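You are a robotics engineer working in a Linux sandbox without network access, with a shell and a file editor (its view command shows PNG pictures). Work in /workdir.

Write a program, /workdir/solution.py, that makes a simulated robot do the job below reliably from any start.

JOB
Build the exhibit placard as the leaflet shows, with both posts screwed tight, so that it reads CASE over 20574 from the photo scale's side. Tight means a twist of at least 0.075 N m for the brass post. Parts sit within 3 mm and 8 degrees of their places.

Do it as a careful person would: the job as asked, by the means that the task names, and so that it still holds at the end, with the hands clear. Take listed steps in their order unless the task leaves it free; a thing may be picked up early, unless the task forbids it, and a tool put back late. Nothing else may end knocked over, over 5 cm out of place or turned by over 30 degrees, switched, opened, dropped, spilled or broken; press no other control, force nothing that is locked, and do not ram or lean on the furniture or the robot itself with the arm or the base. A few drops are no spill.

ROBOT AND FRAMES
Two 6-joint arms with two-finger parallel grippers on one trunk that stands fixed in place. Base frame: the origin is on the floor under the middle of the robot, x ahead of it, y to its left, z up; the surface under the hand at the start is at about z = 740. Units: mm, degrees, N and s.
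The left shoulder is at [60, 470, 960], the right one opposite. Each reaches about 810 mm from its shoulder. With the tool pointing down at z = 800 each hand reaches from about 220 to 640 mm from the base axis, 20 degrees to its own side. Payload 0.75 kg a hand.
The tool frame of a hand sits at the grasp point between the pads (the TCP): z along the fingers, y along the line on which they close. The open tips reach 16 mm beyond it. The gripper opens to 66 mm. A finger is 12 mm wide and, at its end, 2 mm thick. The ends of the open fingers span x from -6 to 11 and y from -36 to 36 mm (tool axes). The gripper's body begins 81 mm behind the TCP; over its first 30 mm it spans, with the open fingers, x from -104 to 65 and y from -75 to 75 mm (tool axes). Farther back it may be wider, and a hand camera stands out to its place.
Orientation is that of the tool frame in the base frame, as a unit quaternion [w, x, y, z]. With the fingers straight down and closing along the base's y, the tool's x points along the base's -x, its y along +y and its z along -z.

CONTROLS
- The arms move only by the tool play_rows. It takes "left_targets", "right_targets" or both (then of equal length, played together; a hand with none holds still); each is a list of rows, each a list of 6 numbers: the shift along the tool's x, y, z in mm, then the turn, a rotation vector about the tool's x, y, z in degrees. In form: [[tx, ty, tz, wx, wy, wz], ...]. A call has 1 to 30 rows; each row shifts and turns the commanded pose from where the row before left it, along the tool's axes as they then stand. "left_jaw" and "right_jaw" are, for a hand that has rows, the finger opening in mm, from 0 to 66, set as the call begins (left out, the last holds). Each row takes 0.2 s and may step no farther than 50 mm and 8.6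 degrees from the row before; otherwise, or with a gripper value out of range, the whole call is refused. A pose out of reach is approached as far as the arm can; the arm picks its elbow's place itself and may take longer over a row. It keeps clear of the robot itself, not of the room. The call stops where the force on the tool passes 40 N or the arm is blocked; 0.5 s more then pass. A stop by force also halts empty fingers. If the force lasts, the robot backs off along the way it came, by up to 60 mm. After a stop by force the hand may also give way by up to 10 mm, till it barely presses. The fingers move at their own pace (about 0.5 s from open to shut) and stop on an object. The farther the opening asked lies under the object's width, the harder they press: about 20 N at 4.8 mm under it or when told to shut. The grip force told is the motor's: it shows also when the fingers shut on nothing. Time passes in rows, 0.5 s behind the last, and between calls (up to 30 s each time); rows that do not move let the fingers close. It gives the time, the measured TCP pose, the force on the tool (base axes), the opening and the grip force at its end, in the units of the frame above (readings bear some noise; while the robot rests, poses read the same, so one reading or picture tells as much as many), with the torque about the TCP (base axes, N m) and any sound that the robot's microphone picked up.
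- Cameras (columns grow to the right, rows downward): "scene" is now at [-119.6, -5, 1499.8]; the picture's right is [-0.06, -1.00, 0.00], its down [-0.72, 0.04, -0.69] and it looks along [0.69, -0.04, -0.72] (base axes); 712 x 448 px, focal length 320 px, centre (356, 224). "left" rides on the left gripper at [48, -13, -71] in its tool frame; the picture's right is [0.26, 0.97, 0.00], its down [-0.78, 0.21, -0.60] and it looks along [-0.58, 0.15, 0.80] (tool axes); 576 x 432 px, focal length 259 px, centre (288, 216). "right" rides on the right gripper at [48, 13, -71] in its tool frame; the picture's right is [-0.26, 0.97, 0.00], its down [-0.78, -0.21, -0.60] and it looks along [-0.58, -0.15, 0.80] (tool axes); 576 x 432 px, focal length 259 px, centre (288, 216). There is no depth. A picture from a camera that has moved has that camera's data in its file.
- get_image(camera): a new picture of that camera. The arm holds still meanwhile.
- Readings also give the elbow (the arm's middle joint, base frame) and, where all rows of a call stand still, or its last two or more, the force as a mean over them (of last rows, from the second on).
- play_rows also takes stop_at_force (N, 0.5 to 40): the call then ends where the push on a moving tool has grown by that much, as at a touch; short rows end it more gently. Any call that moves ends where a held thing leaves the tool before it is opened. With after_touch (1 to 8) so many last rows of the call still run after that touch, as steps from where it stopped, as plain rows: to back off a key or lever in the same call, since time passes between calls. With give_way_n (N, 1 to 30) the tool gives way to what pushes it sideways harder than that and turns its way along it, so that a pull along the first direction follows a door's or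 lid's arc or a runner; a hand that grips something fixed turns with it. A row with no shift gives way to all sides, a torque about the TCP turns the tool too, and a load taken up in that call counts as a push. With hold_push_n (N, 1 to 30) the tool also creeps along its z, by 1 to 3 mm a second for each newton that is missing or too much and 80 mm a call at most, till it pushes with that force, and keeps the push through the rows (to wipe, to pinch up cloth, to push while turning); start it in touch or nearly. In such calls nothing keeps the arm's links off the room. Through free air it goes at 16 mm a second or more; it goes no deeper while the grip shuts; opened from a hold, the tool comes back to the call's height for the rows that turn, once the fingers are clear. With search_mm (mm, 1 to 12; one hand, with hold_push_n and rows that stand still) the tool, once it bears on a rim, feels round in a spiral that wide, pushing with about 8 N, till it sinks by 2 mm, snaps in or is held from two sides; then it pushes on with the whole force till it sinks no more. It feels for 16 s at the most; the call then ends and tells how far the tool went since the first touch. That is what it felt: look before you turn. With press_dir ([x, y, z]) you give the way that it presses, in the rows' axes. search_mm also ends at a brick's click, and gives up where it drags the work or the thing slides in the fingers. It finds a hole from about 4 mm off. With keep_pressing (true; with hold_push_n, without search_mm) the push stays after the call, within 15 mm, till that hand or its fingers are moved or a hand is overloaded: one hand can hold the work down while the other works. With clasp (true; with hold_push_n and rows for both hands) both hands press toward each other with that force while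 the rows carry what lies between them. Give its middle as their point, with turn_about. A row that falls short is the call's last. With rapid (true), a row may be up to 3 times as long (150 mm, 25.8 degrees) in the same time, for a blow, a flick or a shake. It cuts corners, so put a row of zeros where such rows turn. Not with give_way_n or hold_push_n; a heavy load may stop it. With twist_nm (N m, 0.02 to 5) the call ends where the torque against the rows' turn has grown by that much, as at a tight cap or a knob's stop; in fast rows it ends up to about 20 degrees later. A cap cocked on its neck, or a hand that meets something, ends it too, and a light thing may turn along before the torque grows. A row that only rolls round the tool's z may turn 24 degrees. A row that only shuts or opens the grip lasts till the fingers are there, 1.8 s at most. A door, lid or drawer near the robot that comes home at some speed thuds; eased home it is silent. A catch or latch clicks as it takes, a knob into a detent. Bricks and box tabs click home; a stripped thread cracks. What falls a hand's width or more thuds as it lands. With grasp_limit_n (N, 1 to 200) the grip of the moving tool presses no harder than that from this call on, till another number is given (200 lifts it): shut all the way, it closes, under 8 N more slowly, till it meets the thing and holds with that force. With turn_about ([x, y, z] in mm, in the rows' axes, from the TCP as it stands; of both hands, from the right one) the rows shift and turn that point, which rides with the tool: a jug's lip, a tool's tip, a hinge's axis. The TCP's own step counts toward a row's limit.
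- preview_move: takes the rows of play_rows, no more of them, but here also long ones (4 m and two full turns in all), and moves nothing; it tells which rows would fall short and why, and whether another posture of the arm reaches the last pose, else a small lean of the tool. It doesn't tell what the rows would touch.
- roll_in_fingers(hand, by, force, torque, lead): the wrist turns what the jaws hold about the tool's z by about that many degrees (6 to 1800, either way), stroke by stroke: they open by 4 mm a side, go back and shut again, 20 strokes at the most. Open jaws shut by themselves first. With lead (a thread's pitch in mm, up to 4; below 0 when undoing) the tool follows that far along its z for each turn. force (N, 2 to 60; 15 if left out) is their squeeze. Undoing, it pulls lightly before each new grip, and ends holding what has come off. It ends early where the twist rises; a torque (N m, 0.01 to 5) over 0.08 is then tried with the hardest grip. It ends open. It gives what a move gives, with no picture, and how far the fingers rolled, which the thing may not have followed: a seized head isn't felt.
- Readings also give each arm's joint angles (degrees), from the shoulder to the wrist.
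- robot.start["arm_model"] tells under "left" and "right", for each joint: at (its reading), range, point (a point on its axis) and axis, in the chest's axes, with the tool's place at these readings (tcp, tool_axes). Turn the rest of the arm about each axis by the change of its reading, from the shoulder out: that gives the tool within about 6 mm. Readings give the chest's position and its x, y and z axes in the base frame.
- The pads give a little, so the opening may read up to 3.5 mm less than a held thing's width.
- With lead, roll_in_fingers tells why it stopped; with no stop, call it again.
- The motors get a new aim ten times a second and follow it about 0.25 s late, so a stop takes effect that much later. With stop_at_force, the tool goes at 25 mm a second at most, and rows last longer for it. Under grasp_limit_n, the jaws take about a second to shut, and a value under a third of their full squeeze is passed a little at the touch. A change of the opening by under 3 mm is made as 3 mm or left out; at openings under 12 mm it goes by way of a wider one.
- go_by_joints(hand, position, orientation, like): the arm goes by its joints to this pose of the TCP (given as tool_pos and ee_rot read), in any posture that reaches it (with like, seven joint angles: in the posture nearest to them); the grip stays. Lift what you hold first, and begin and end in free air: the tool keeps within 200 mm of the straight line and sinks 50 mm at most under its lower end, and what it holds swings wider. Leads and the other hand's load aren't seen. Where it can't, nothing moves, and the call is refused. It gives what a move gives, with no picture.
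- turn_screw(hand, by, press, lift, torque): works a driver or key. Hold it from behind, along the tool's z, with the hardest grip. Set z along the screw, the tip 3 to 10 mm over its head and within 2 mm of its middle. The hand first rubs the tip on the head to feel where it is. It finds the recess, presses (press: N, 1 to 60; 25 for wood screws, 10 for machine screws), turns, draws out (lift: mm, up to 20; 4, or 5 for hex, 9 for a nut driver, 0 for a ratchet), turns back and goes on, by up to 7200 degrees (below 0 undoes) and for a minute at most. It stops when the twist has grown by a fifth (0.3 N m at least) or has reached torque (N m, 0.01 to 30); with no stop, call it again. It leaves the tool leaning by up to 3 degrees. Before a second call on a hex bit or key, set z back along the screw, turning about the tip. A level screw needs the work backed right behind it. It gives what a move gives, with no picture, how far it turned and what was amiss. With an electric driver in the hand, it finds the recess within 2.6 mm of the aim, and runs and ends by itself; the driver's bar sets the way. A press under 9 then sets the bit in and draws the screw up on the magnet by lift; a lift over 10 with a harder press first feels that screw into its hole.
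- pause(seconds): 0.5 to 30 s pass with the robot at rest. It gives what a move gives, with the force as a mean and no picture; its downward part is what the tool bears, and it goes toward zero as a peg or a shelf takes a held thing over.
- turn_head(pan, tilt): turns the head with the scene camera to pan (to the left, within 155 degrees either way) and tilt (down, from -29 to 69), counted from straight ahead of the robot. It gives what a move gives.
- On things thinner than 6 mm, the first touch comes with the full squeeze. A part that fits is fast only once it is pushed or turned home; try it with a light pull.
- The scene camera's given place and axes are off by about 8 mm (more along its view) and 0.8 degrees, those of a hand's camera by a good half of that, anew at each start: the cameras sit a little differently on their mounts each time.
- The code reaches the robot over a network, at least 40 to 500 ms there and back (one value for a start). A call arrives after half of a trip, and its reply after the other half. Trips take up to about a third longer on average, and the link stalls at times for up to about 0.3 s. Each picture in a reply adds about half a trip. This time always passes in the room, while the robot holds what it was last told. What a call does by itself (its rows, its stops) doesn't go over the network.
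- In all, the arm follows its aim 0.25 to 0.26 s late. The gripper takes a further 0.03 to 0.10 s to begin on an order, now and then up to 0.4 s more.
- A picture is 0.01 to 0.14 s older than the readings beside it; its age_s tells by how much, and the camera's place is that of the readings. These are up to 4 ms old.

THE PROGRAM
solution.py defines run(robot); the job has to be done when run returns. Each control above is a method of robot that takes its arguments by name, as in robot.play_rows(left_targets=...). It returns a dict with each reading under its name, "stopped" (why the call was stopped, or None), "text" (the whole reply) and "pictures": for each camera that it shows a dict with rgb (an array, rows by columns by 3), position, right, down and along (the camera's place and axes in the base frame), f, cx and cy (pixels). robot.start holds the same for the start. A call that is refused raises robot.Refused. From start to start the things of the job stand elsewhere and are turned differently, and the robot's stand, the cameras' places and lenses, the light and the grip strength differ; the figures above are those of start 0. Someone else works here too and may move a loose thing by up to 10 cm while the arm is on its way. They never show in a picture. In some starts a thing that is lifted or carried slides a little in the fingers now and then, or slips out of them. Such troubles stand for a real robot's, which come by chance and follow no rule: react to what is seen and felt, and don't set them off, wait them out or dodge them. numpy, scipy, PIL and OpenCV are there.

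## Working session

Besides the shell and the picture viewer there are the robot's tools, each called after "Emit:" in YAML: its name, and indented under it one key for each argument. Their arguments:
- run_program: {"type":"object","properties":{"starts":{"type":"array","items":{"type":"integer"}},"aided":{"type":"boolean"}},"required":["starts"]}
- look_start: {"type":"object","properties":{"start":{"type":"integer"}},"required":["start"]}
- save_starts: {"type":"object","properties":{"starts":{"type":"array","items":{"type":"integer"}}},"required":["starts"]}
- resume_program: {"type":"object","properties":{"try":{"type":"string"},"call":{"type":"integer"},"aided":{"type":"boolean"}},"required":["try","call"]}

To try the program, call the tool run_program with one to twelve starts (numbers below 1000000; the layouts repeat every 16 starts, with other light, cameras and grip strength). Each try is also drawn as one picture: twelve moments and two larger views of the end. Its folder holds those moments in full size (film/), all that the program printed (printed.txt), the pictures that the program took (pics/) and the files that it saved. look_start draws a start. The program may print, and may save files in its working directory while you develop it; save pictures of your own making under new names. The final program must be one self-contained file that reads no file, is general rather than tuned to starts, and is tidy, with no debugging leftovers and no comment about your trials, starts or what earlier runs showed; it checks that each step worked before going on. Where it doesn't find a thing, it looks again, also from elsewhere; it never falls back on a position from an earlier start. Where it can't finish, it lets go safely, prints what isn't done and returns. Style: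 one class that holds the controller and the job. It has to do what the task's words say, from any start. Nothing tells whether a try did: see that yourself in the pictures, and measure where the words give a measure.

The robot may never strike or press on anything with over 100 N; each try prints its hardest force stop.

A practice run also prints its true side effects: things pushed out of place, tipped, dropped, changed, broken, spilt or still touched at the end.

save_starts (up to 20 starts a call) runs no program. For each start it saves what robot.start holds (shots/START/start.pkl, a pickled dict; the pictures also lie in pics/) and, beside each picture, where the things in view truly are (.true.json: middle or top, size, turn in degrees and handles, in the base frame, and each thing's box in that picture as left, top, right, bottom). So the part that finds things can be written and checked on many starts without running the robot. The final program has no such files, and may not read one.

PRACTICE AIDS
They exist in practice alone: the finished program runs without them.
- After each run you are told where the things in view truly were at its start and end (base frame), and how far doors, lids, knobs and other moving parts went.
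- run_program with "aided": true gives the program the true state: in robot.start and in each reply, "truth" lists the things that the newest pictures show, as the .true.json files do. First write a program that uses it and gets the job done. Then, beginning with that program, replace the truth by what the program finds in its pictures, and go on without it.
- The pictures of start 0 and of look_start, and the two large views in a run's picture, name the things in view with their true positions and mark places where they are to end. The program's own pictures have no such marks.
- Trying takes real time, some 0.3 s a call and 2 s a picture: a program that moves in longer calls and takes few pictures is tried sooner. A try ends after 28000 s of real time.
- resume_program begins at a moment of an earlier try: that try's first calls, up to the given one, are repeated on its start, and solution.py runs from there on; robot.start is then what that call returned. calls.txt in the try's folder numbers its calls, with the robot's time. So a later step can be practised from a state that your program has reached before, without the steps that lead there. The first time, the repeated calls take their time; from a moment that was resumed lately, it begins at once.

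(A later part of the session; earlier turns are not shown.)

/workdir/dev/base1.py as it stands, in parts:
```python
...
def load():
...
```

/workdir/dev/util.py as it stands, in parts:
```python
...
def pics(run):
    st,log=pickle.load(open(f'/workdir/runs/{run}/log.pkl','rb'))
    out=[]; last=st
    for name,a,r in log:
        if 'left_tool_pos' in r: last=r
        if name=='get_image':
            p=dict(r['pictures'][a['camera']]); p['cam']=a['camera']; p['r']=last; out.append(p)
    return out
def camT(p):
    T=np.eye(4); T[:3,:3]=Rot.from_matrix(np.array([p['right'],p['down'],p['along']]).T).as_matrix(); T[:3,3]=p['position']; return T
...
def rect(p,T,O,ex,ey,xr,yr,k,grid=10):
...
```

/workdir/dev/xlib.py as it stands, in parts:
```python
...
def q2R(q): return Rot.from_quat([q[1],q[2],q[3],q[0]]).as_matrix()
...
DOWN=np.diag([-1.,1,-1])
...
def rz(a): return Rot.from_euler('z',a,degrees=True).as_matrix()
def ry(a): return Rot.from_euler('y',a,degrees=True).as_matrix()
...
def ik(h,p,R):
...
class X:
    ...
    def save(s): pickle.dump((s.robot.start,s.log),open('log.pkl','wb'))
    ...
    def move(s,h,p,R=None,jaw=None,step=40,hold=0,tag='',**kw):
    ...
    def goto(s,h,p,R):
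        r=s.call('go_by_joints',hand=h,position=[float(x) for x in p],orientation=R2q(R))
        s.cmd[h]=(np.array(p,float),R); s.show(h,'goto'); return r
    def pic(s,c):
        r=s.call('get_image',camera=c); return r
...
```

View /workdir/v/a.png

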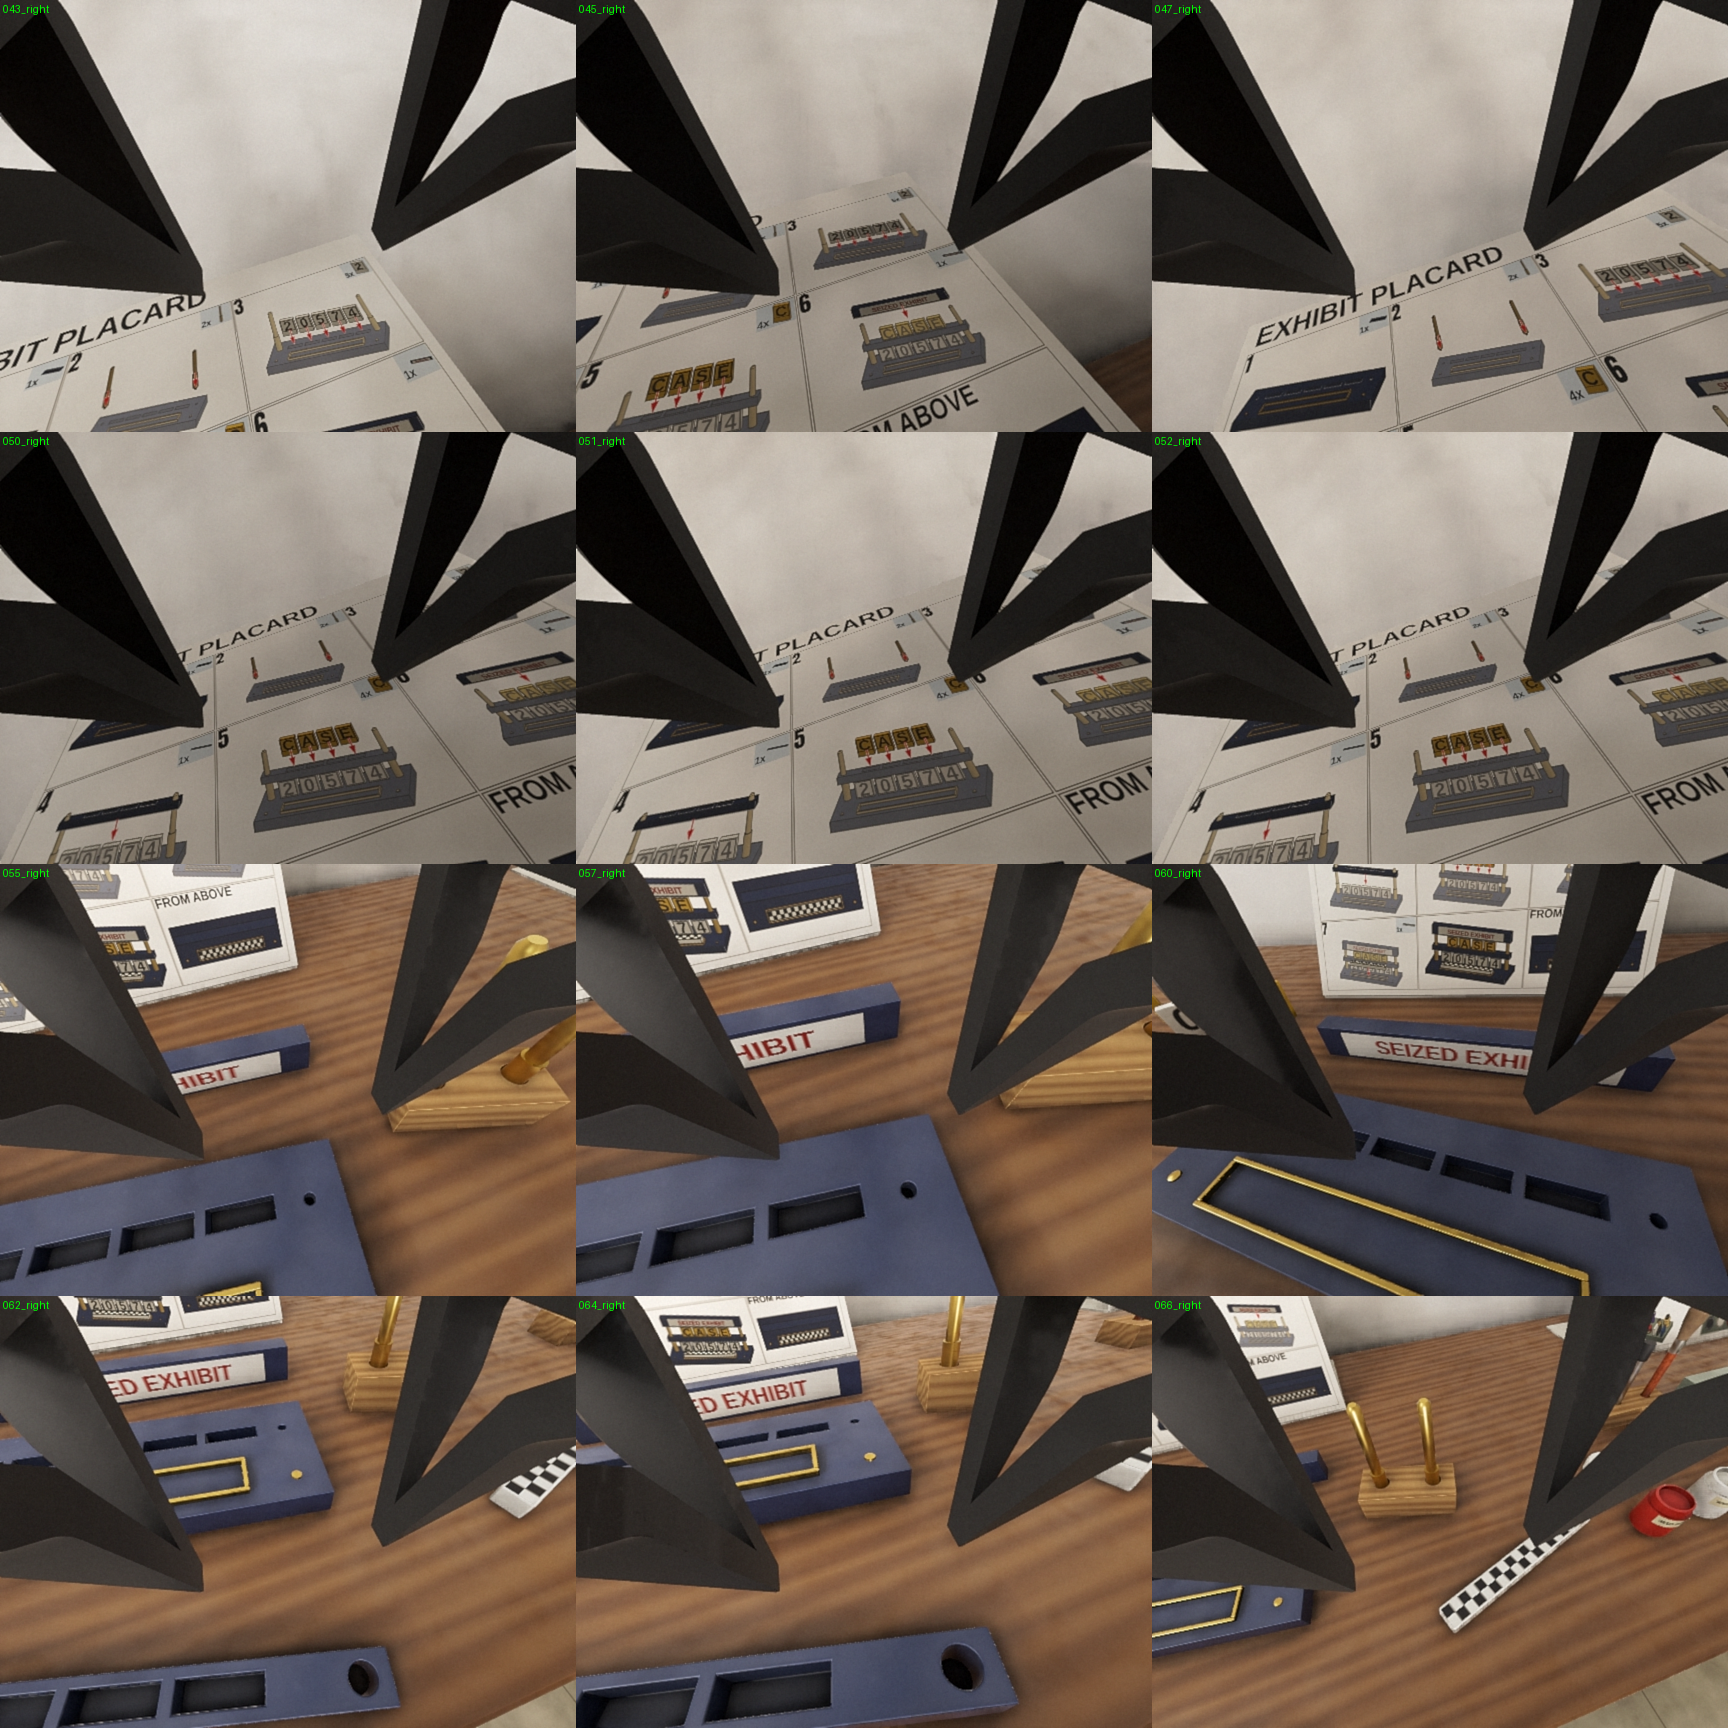

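View /workdir/v/b.png

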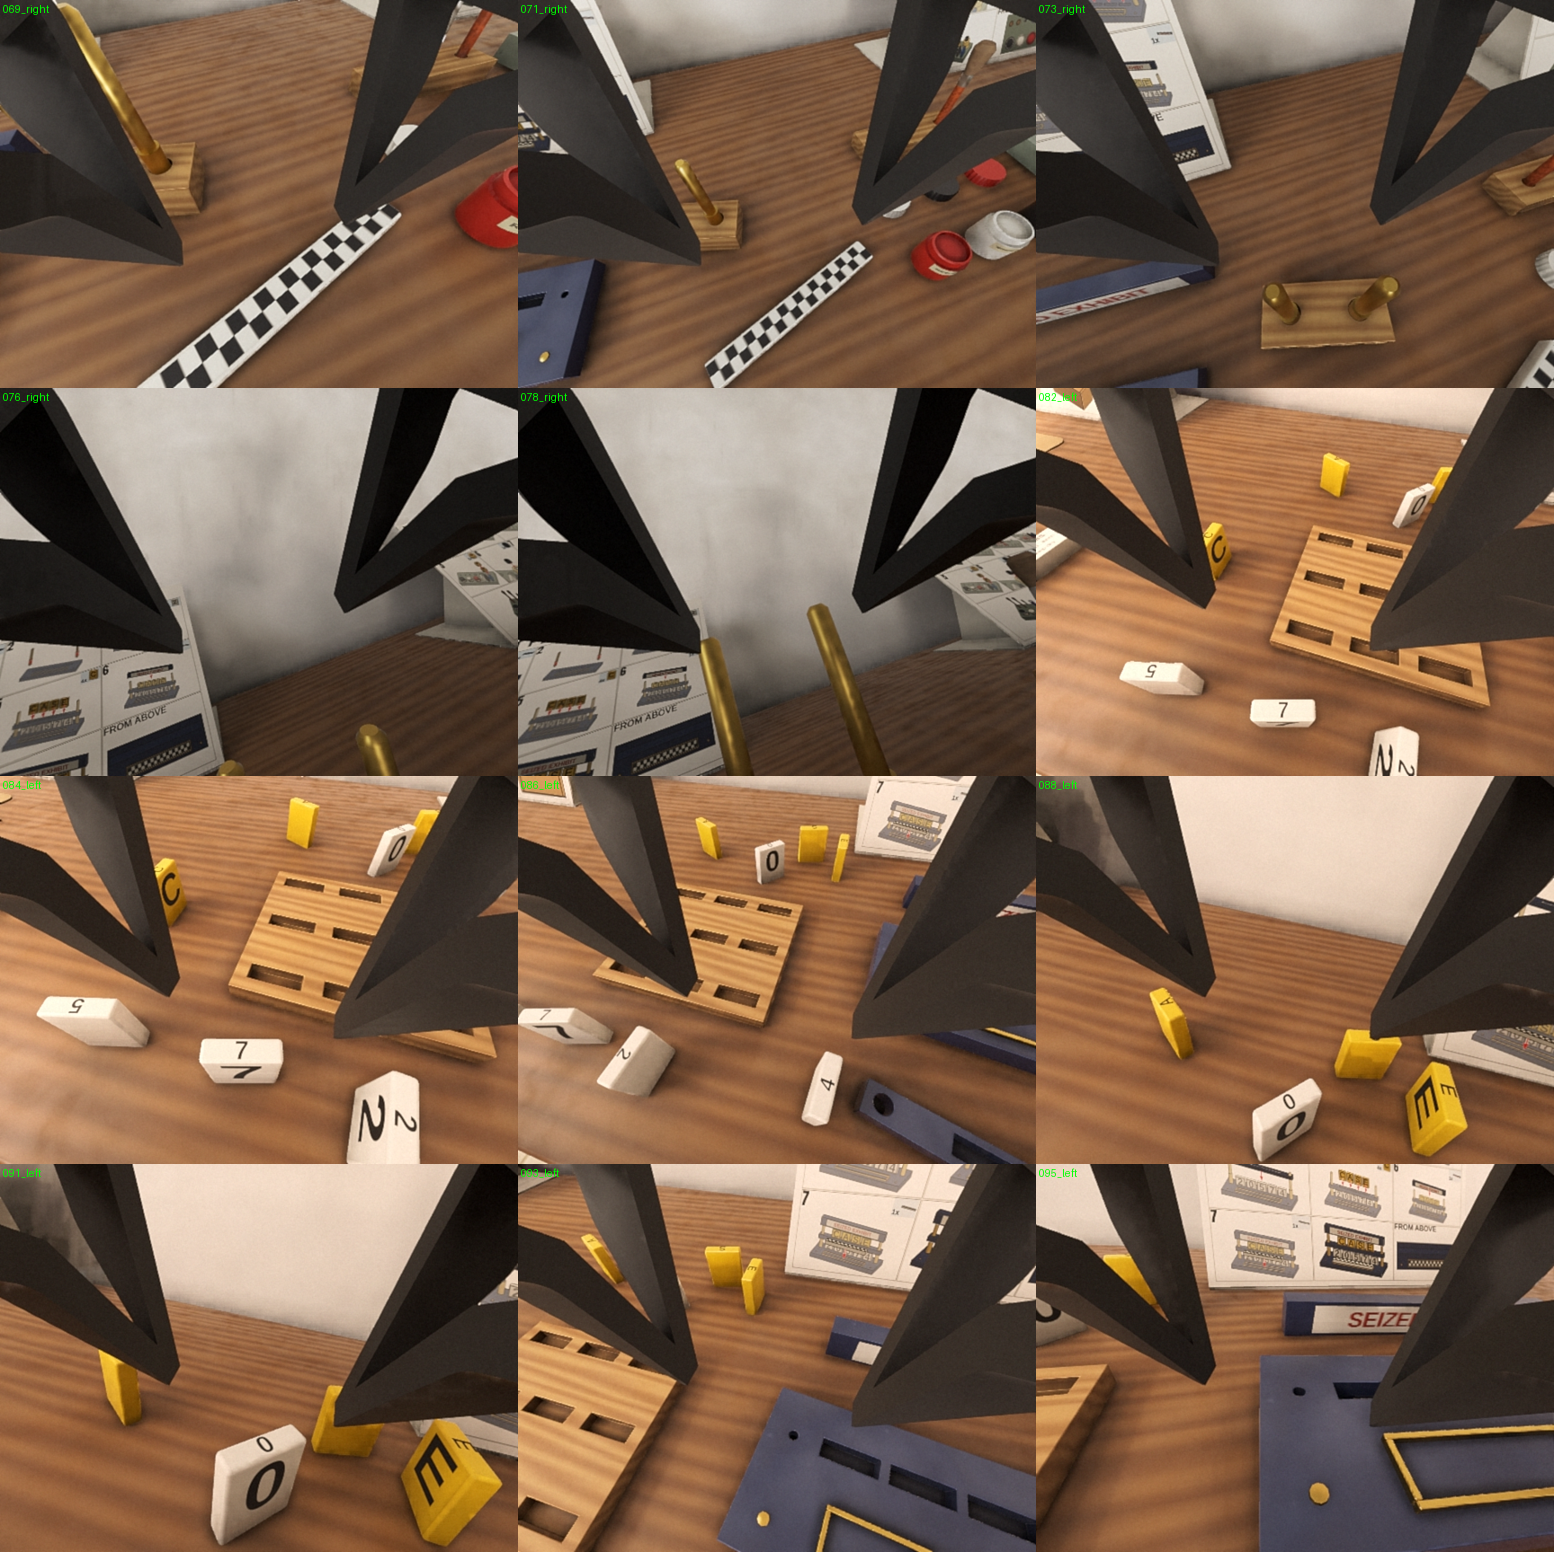

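```bash
cd /workdir; cat > dev/lay.py <<'E'
import json,numpy as np,glob
def things(s):
    out={}
    for f in sorted(glob.glob(f'/workdir/shots/{s}/pics/*.true.json')):
        for t in json.load(open(f))['things']: out[(t['name'],tuple(t['centre']))]=t
    return list(out.values())
if __name__=='__main__':
  for s in range(16):
    T=things(s); g=lambda n:[t for t in T if t['name']==n]
    B=g('placard base')[0]; a=np.radians(B['yaw']); ex=np.array([np.cos(a),np.sin(a)]); ey=np.array([-ex[1],ex[0]]); c=np.array(B['centre'][:2])
    d=lambda p:'%d/%d'%(np.hypot(p[0]-60,p[1]-470),np.hypot(p[0]-60,p[1]+470))
    f=lambda t:'(%d,%d,%d)%s'%(t['centre'][0],t['centre'][1],t['yaw'],d(t['centre']))
    print(s,'base',f(B),'holes',d(c-138*ex+20*ey),d(c+138*ex+20*ey),'posts',[f(t) for t in g('brass post')],'title',[f(t) for t in g('title bar')],'rail',[f(t) for t in g('letter rail')],'ntiles',len(g('number tile'))+len(g('letter tile')),'far',max(min(map(int,d(t['centre']).split('/'))) for t in g('number tile')+g('letter tile')))
  print({t['name'] for s in range(16) for t in things(s)})
E
python3 dev/lay.py | tr -d "'"
```

```text
0 base (445,-22,-96)624/590 holes 550/718 742/497 posts [(495,-272,-105)860/477, (479,-330,-105)903/441] title [(580,-52,-94)736/667] rail [(303,-11,-103)538/519] ntiles 9 far 641
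1 base (474,52,-87)588/666 holes 509/786 708/585 posts [(634,-183,-92)869/641, (633,-243,-92)914/616] title [(565,70,-90)644/739] rail [(322,24,-95)517/559] ntiles 9 far 732
2 base (445,65,-91)558/659 holes 487/786 676/565 posts [(484,-211,-76)802/496, (498,-269,-76)859/481] title [(574,-262,-96)894/554] rail [(350,91,-88)477/631] ntiles 9 far 705
3 base (439,-28,-89)625/582 holes 535/702 751/503 posts [(602,-285,-64)929/572, (628,-339,-64)988/582] title [(581,-40,89)729/675] rail [(310,-50,-104)576/488] ntiles 9 far 690
4 base (527,56,-92)624/703 holes 564/825 733/618 posts [(468,-231,-84)811/472, (474,-290,-84)865/451] title [(631,130,-90)664/828] rail [(337,47,-89)505/586] ntiles 9 far 660
5 base (454,48,-90)577/650 holes 502/775 696/561 posts [(587,-166,-74)825/608, (604,-224,-74)881/597] title [(569,62,-100)652/736] rail [(340,70,-90)488/608] ntiles 9 far 687
6 base (443,-56,-84)650/563 holes 548/676 781/501 posts [(406,-330,-77)871/373, (420,-389,-77)931/369] title [(606,-189,103)855/614] rail [(299,-38,-95)561/493] ntiles 9 far 648
7 base (448,-9,-94)616/602 holes 540/728 735/512 posts [(445,-335,-57)892/407, (478,-385,-57)951/426] title [(559,-10,-91)692/678] rail [(292,-18,-99)540/508] ntiles 9 far 697
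8 base (418,63,-81)542/642 holes 445/760 671/565 posts [(502,-220,-100)819/507, (492,-280,-100)865/471] title [(613,-69,-88)772/683] rail [(290,-44,-92)563/484] ntiles 9 far 614
9 base (459,-38,-89)645/588 holes 556/706 770/514 posts [(569,-314,-57)934/532, (601,-364,-57)994/551] title [(615,-53,88)762/694] rail [(307,-120,-79)639/428] ntiles 9 far 601
10 base (496,85,-88)581/705 holes 514/827 696/621 posts [(530,-144,-86)773/571, (535,-204,-86)824/544] title [(637,-137,-86)837/666] rail [(374,-3,-92)567/562] ntiles 9 far 673
11 base (436,19,-92)587/616 holes 509/743 707/525 posts [(547,-232,-78)854/542, (559,-291,-78)910/530] title [(556,33,84)661/706] rail [(340,20,-90)530/564] ntiles 9 far 685
12 base (438,-40,-89)634/572 holes 542/692 761/495 posts [(454,-302,-91)866/428, (453,-362,-91)920/407] title [(559,-68,-82)733/640] rail [(341,-33,-89)576/519] ntiles 9 far 573
13 base (432,-36,-87)628/571 holes 531/690 756/497 posts [(557,-271,-98)892/535, (549,-330,-98)937/508] title [(585,-59,-94)745/666] rail [(340,-30,-90)573/521] ntiles 9 far 653
14 base (429,-71,-91)654/543 holes 562/664 781/466 posts [(477,-328,-87)900/440, (480,-388,-87)955/427] title [(521,-77,-88)715/605] rail [(261,-108,-76)611/414] ntiles 9 far 683
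15 base (459,-105,-95)699/540 holes 615/660 821/465 posts [(527,-317,-102)915/491, (515,-376,-102)960/464] title [(582,-96,91)769/642] rail [(339,-91,-84)626/470] ntiles 9 far 675
{placard base, tile block, post block, letter tile, brass post, number tile, letter rail, photo scale, title bar}
```

```bash
cd /workdir; cat > dev/e4.py <<'E'
def run(robot):
    x=X(robot); show=x.show; x.show=lambda *a:None
    try:
        x.goto('right',[330,-400,1020],DOWN)
        x.goto('left',[450,250,1000],DOWN)
        tgt=np.array([450,250,1080.])
        z=np.array([.45,.89,.05]); z/=np.linalg.norm(z)
        xx=np.array([0,0,1.]); xx-=z*(xx@z); xx/=np.linalg.norm(xx)
        R=np.c_[xx,np.cross(z,xx),z]
        p=tgt-z*300
        print(ik('right',p,R))
        x.goto('right',p,R); x.pic('right')
        for gap in (66,12):
            for yaw in (-150,-116,-71,-26,19,64,109):
                x.move('left',[450,250,1000],rz(yaw)@DOWN,jaw=gap,hold=2); x.pic('right')
                if gap==66: x.pic('scene')
            x.move('left',[450,250,1000],rz(0)@DOWN)
        r=robot.preview_move(left_targets=[[0,0,0,0,0,0],[-300,0,0,0,0,0]]); print(r['text']); print([k for k in r])
        x.goto('right',[330,-400,1020],DOWN)
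        Rr=rz(60)@ry(-60)@DOWN
        x.goto('right',[400,0,930],Rr)
        x.move('right',[400,0,930],jaw=12,hold=2)
        x.goto('left',[400,60,1030],rz(-100)@DOWN)
        x.show=show
        x.move('left',[400,0,1030],jaw=30,hold=2); x.pic('scene'); x.pic('left')
        for z in (1000,980,965,950):
            x.move('left',[400,0,z],hold=2); x.pic('left'); x.pic('scene')
    finally:
        x.save()
E
cat dev/xlib.py dev/e4.py > solution.py
```

```text
(no output)
```

Emit:
run_program:
  starts: [0]

```text
start 0: the program ran to its end; ended at 61 s after 56 calls; force stops 0; side effects: none; picture: runs/008_start0/film.png
truly, at the start (base frame, mm): placard base middle [445.0, -22.0, 754.0], turned -96.0 degrees; number tile middle [310.0, 300.0, 765.0], turned 176.0 degrees; number tile middle [594.0, 287.0, 765.0], turned -42.0 degrees; number tile middle [314.0, 466.0, 765.0], turned 105.0 degrees; number tile middle [318.0, 374.0, 765.0], turned -73.0 degrees; number tile middle [330.0, 169.0, 765.0], turned -6.0 degrees; letter tile middle [443.0, 495.0, 765.0], turned 0.0 degrees; letter tile middle [634.0, 401.0, 765.0], turned 60.0 degrees; letter tile middle [659.0, 241.0, 765.0], turned 106.0 degrees; letter tile middle [632.0, 195.0, 765.0], turned -178.0 degrees; letter rail middle [303.0, -11.0, 749.0], turned -103.0 degrees; title bar middle [580.0, -52.0, 758.0], turned -94.0 degrees; photo scale middle [366.0, -392.0, 748.0], turned 109.0 degrees; brass post middle [495.0, -272.0, 812.0], turned -105.0 degrees; brass post middle [479.0, -330.0, 812.0], turned -105.0 degrees; tile block middle [450.0, 315.0, 748.0], turned -90.0 degrees
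truly, at the end (base frame, mm): placard base middle [445.0, -22.0, 754.0], turned -96.0 degrees; number tile middle [310.0, 300.0, 765.0], turned 176.0 degrees; number tile middle [594.0, 287.0, 765.0], turned -42.0 degrees; number tile middle [314.0, 466.0, 765.0], turned 105.0 degrees; number tile middle [318.0, 374.0, 765.0], turned -73.0 degrees; number tile middle [330.0, 169.0, 765.0], turned -6.0 degrees; letter tile middle [443.0, 495.0, 765.0], turned 0.0 degrees; letter tile middle [634.0, 401.0, 765.0], turned 60.0 degrees; letter tile middle [659.0, 241.0, 765.0], turned 106.0 degrees; letter tile middle [632.0, 195.0, 765.0], turned -178.0 degrees; letter rail middle [303.0, -11.0, 749.0], turned -103.0 degrees; title bar middle [580.0, -52.0, 758.0], turned -94.0 degrees; photo scale middle [366.0, -392.0, 748.0], turned 109.0 degrees; brass post middle [479.0, -330.0, 812.0], turned -105.0 degrees; post block middle [488.0, -302.0, 758.0], turned -105.0 degrees; tile block middle [450.0, 315.0, 748.0], turned -90.0 degrees
(array([ 59.02687229,   6.43150109,   0.        , 124.46948127,
       174.01902341,  43.93491613,   4.52283243]), np.float64(333.7739735033568))
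left hand would fall short: row 2 (row 2: the arm is stretched; short by 179.0 mm and 0.0 degrees; no clear posture reaches the last pose from here)
['stopped', 'text', 'left hand would fall short', 'pictures']
UNREACH left [400, 0, 1030] 639.8437309218556
UNREACH left [400, 0, 1000] 627.7738446287804
UNREACH left [400, 0, 980] 620.403094769844
UNREACH left [400, 0, 965] 615.2438540936431
UNREACH left [400, 0, 950] 610.4096984812742
```

```bash
cd /workdir; rm -f v/*.png; python3 - <<'E'
import sys; sys.path.insert(0,'dev')
from util import *
P=pics('008_start0'); print([p['cam'][0] for p in P])
ims=[p['rgb'][:,:,::-1] for p in P if p['cam']=='right'][1:]
ims=[np.clip((i/255.)**.6*255,0,255).astype(np.uint8) for i in ims]
ims=[i[:300,100:480] for i in ims[:14]]+[np.zeros((300,380,3),np.uint8)]*2
cv2.imwrite('v/a.png',np.vstack([np.hstack(ims[i:i+4]) for i in (0,4,8,12)]))
ims=[cv2.resize(np.clip((p['rgb'][40:260,130:400,::-1]/255.)**.6*255,0,255).astype(np.uint8),None,fx=1.5,fy=1.5,interpolation=cv2.INTER_CUBIC) for p in P if p['cam']=='scene'][:8]
cv2.imwrite('v/b.png',np.vstack([np.hstack(ims[i:i+4]) for i in (0,4)]))
E
```

```text
['r', 'r', 's', 'r', 's', 'r', 's', 'r', 's', 'r', 's', 'r', 's', 'r', 's', 'r', 'r', 'r', 'r', 'r', 'r', 'r', 's', 'l', 'l', 's', 'l', 's', 'l', 's', 'l', 's']
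```

View /workdir/v/a.png

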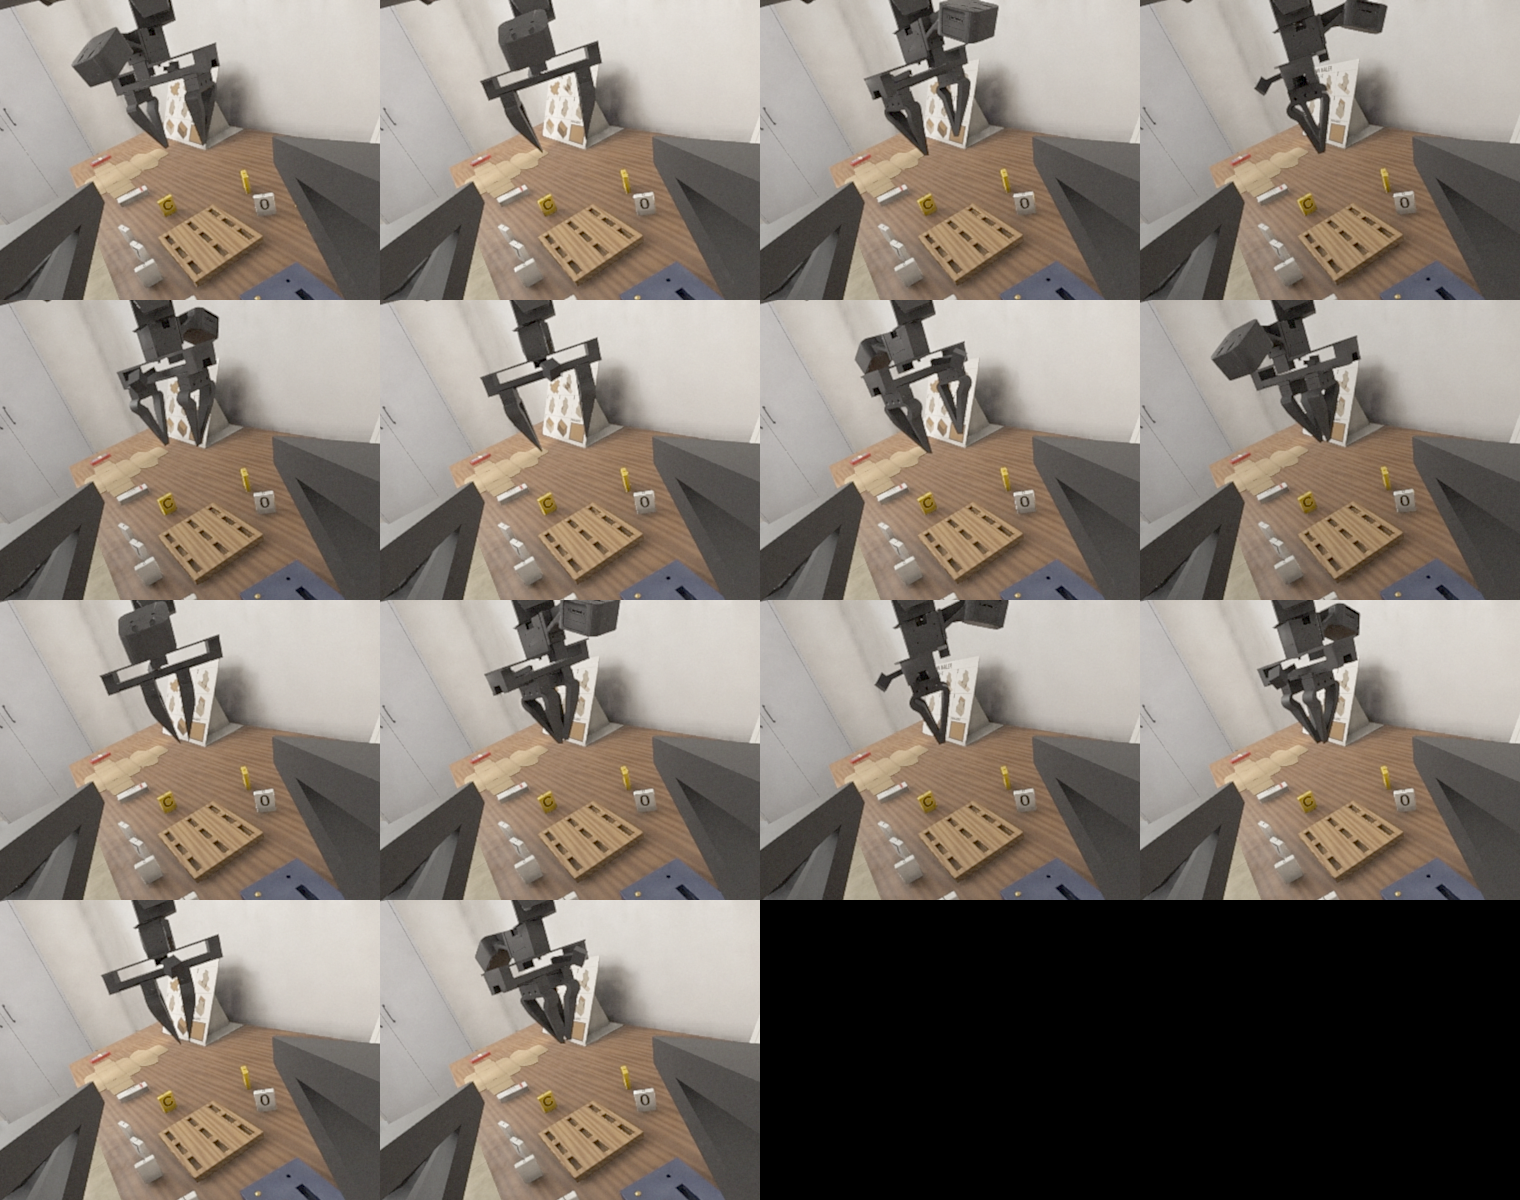

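View /workdir/v/b.png

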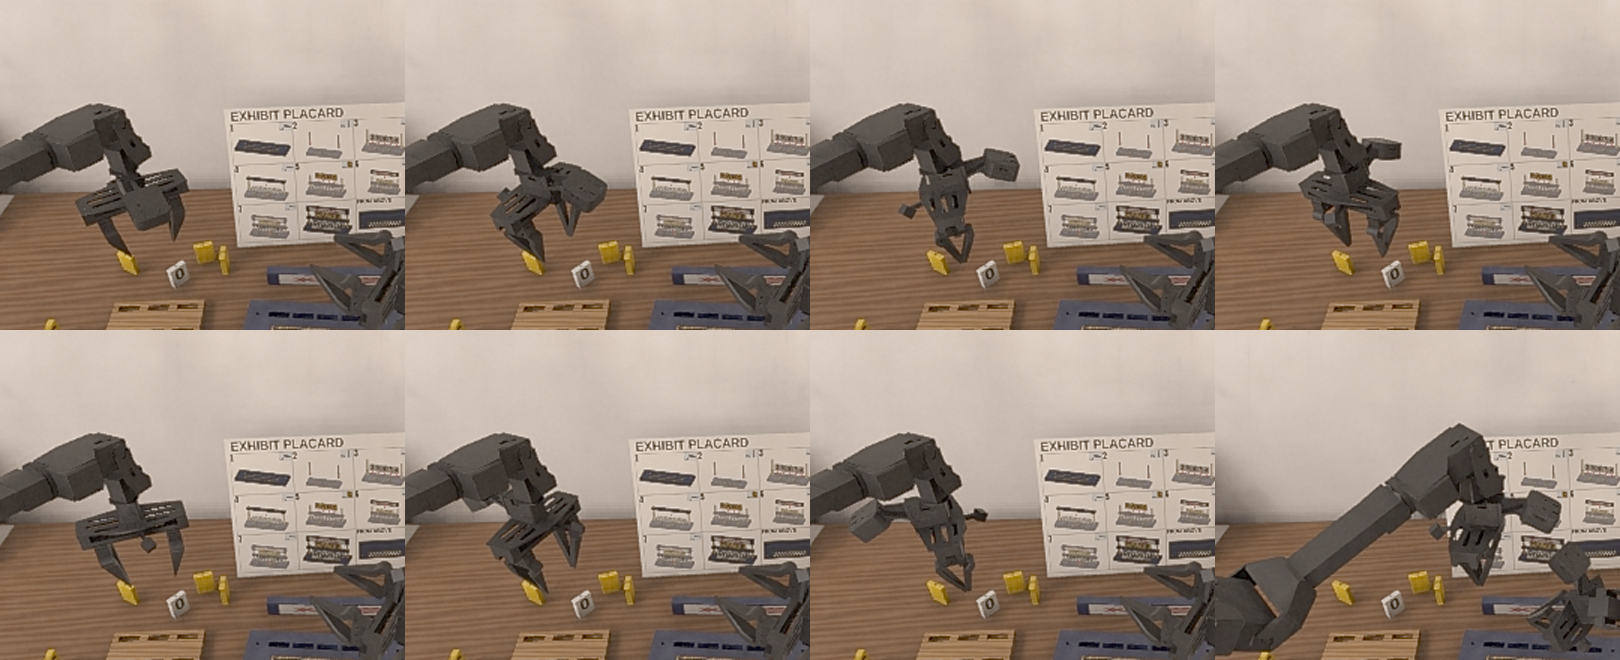

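```bash
cd /workdir; rm -f v/*.png; python3 - <<'E'
import sys; sys.path.insert(0,'dev')
from util import *
P=pics('008_start0'); Rr=[p for p in P if p['cam']=='right'][1:]
ims=[]
for i,ax in ((3,0),(10,0),(5,1),(12,1)):
    p=dict(Rr[i]); p['rgb']=np.clip((p['rgb']/255.)**.6*255,0,255).astype(np.uint8)
    R=q2R(p['r']['left_ee_rot']); o=np.array(p['r']['left_tool_pos'])
    print(R.T@(np.array(p['position'])-o))
    ims.append(rect(p,camT(p),o,R[:,ax],-R[:,2],(-140,140),(-40,260),2.5,20))
cv2.imwrite('v/a.png',np.vstack([np.hstack(ims[:2]),np.hstack(ims[2:])]))
E
```

```text
[ -10.98531539 -372.02258893 -114.39674895]
[  -8.47232011 -372.49276363 -112.79184737]
[ 371.99854704   -9.16726995 -113.12958128]
[ 372.12637281   -8.29222891 -112.48245018]
```

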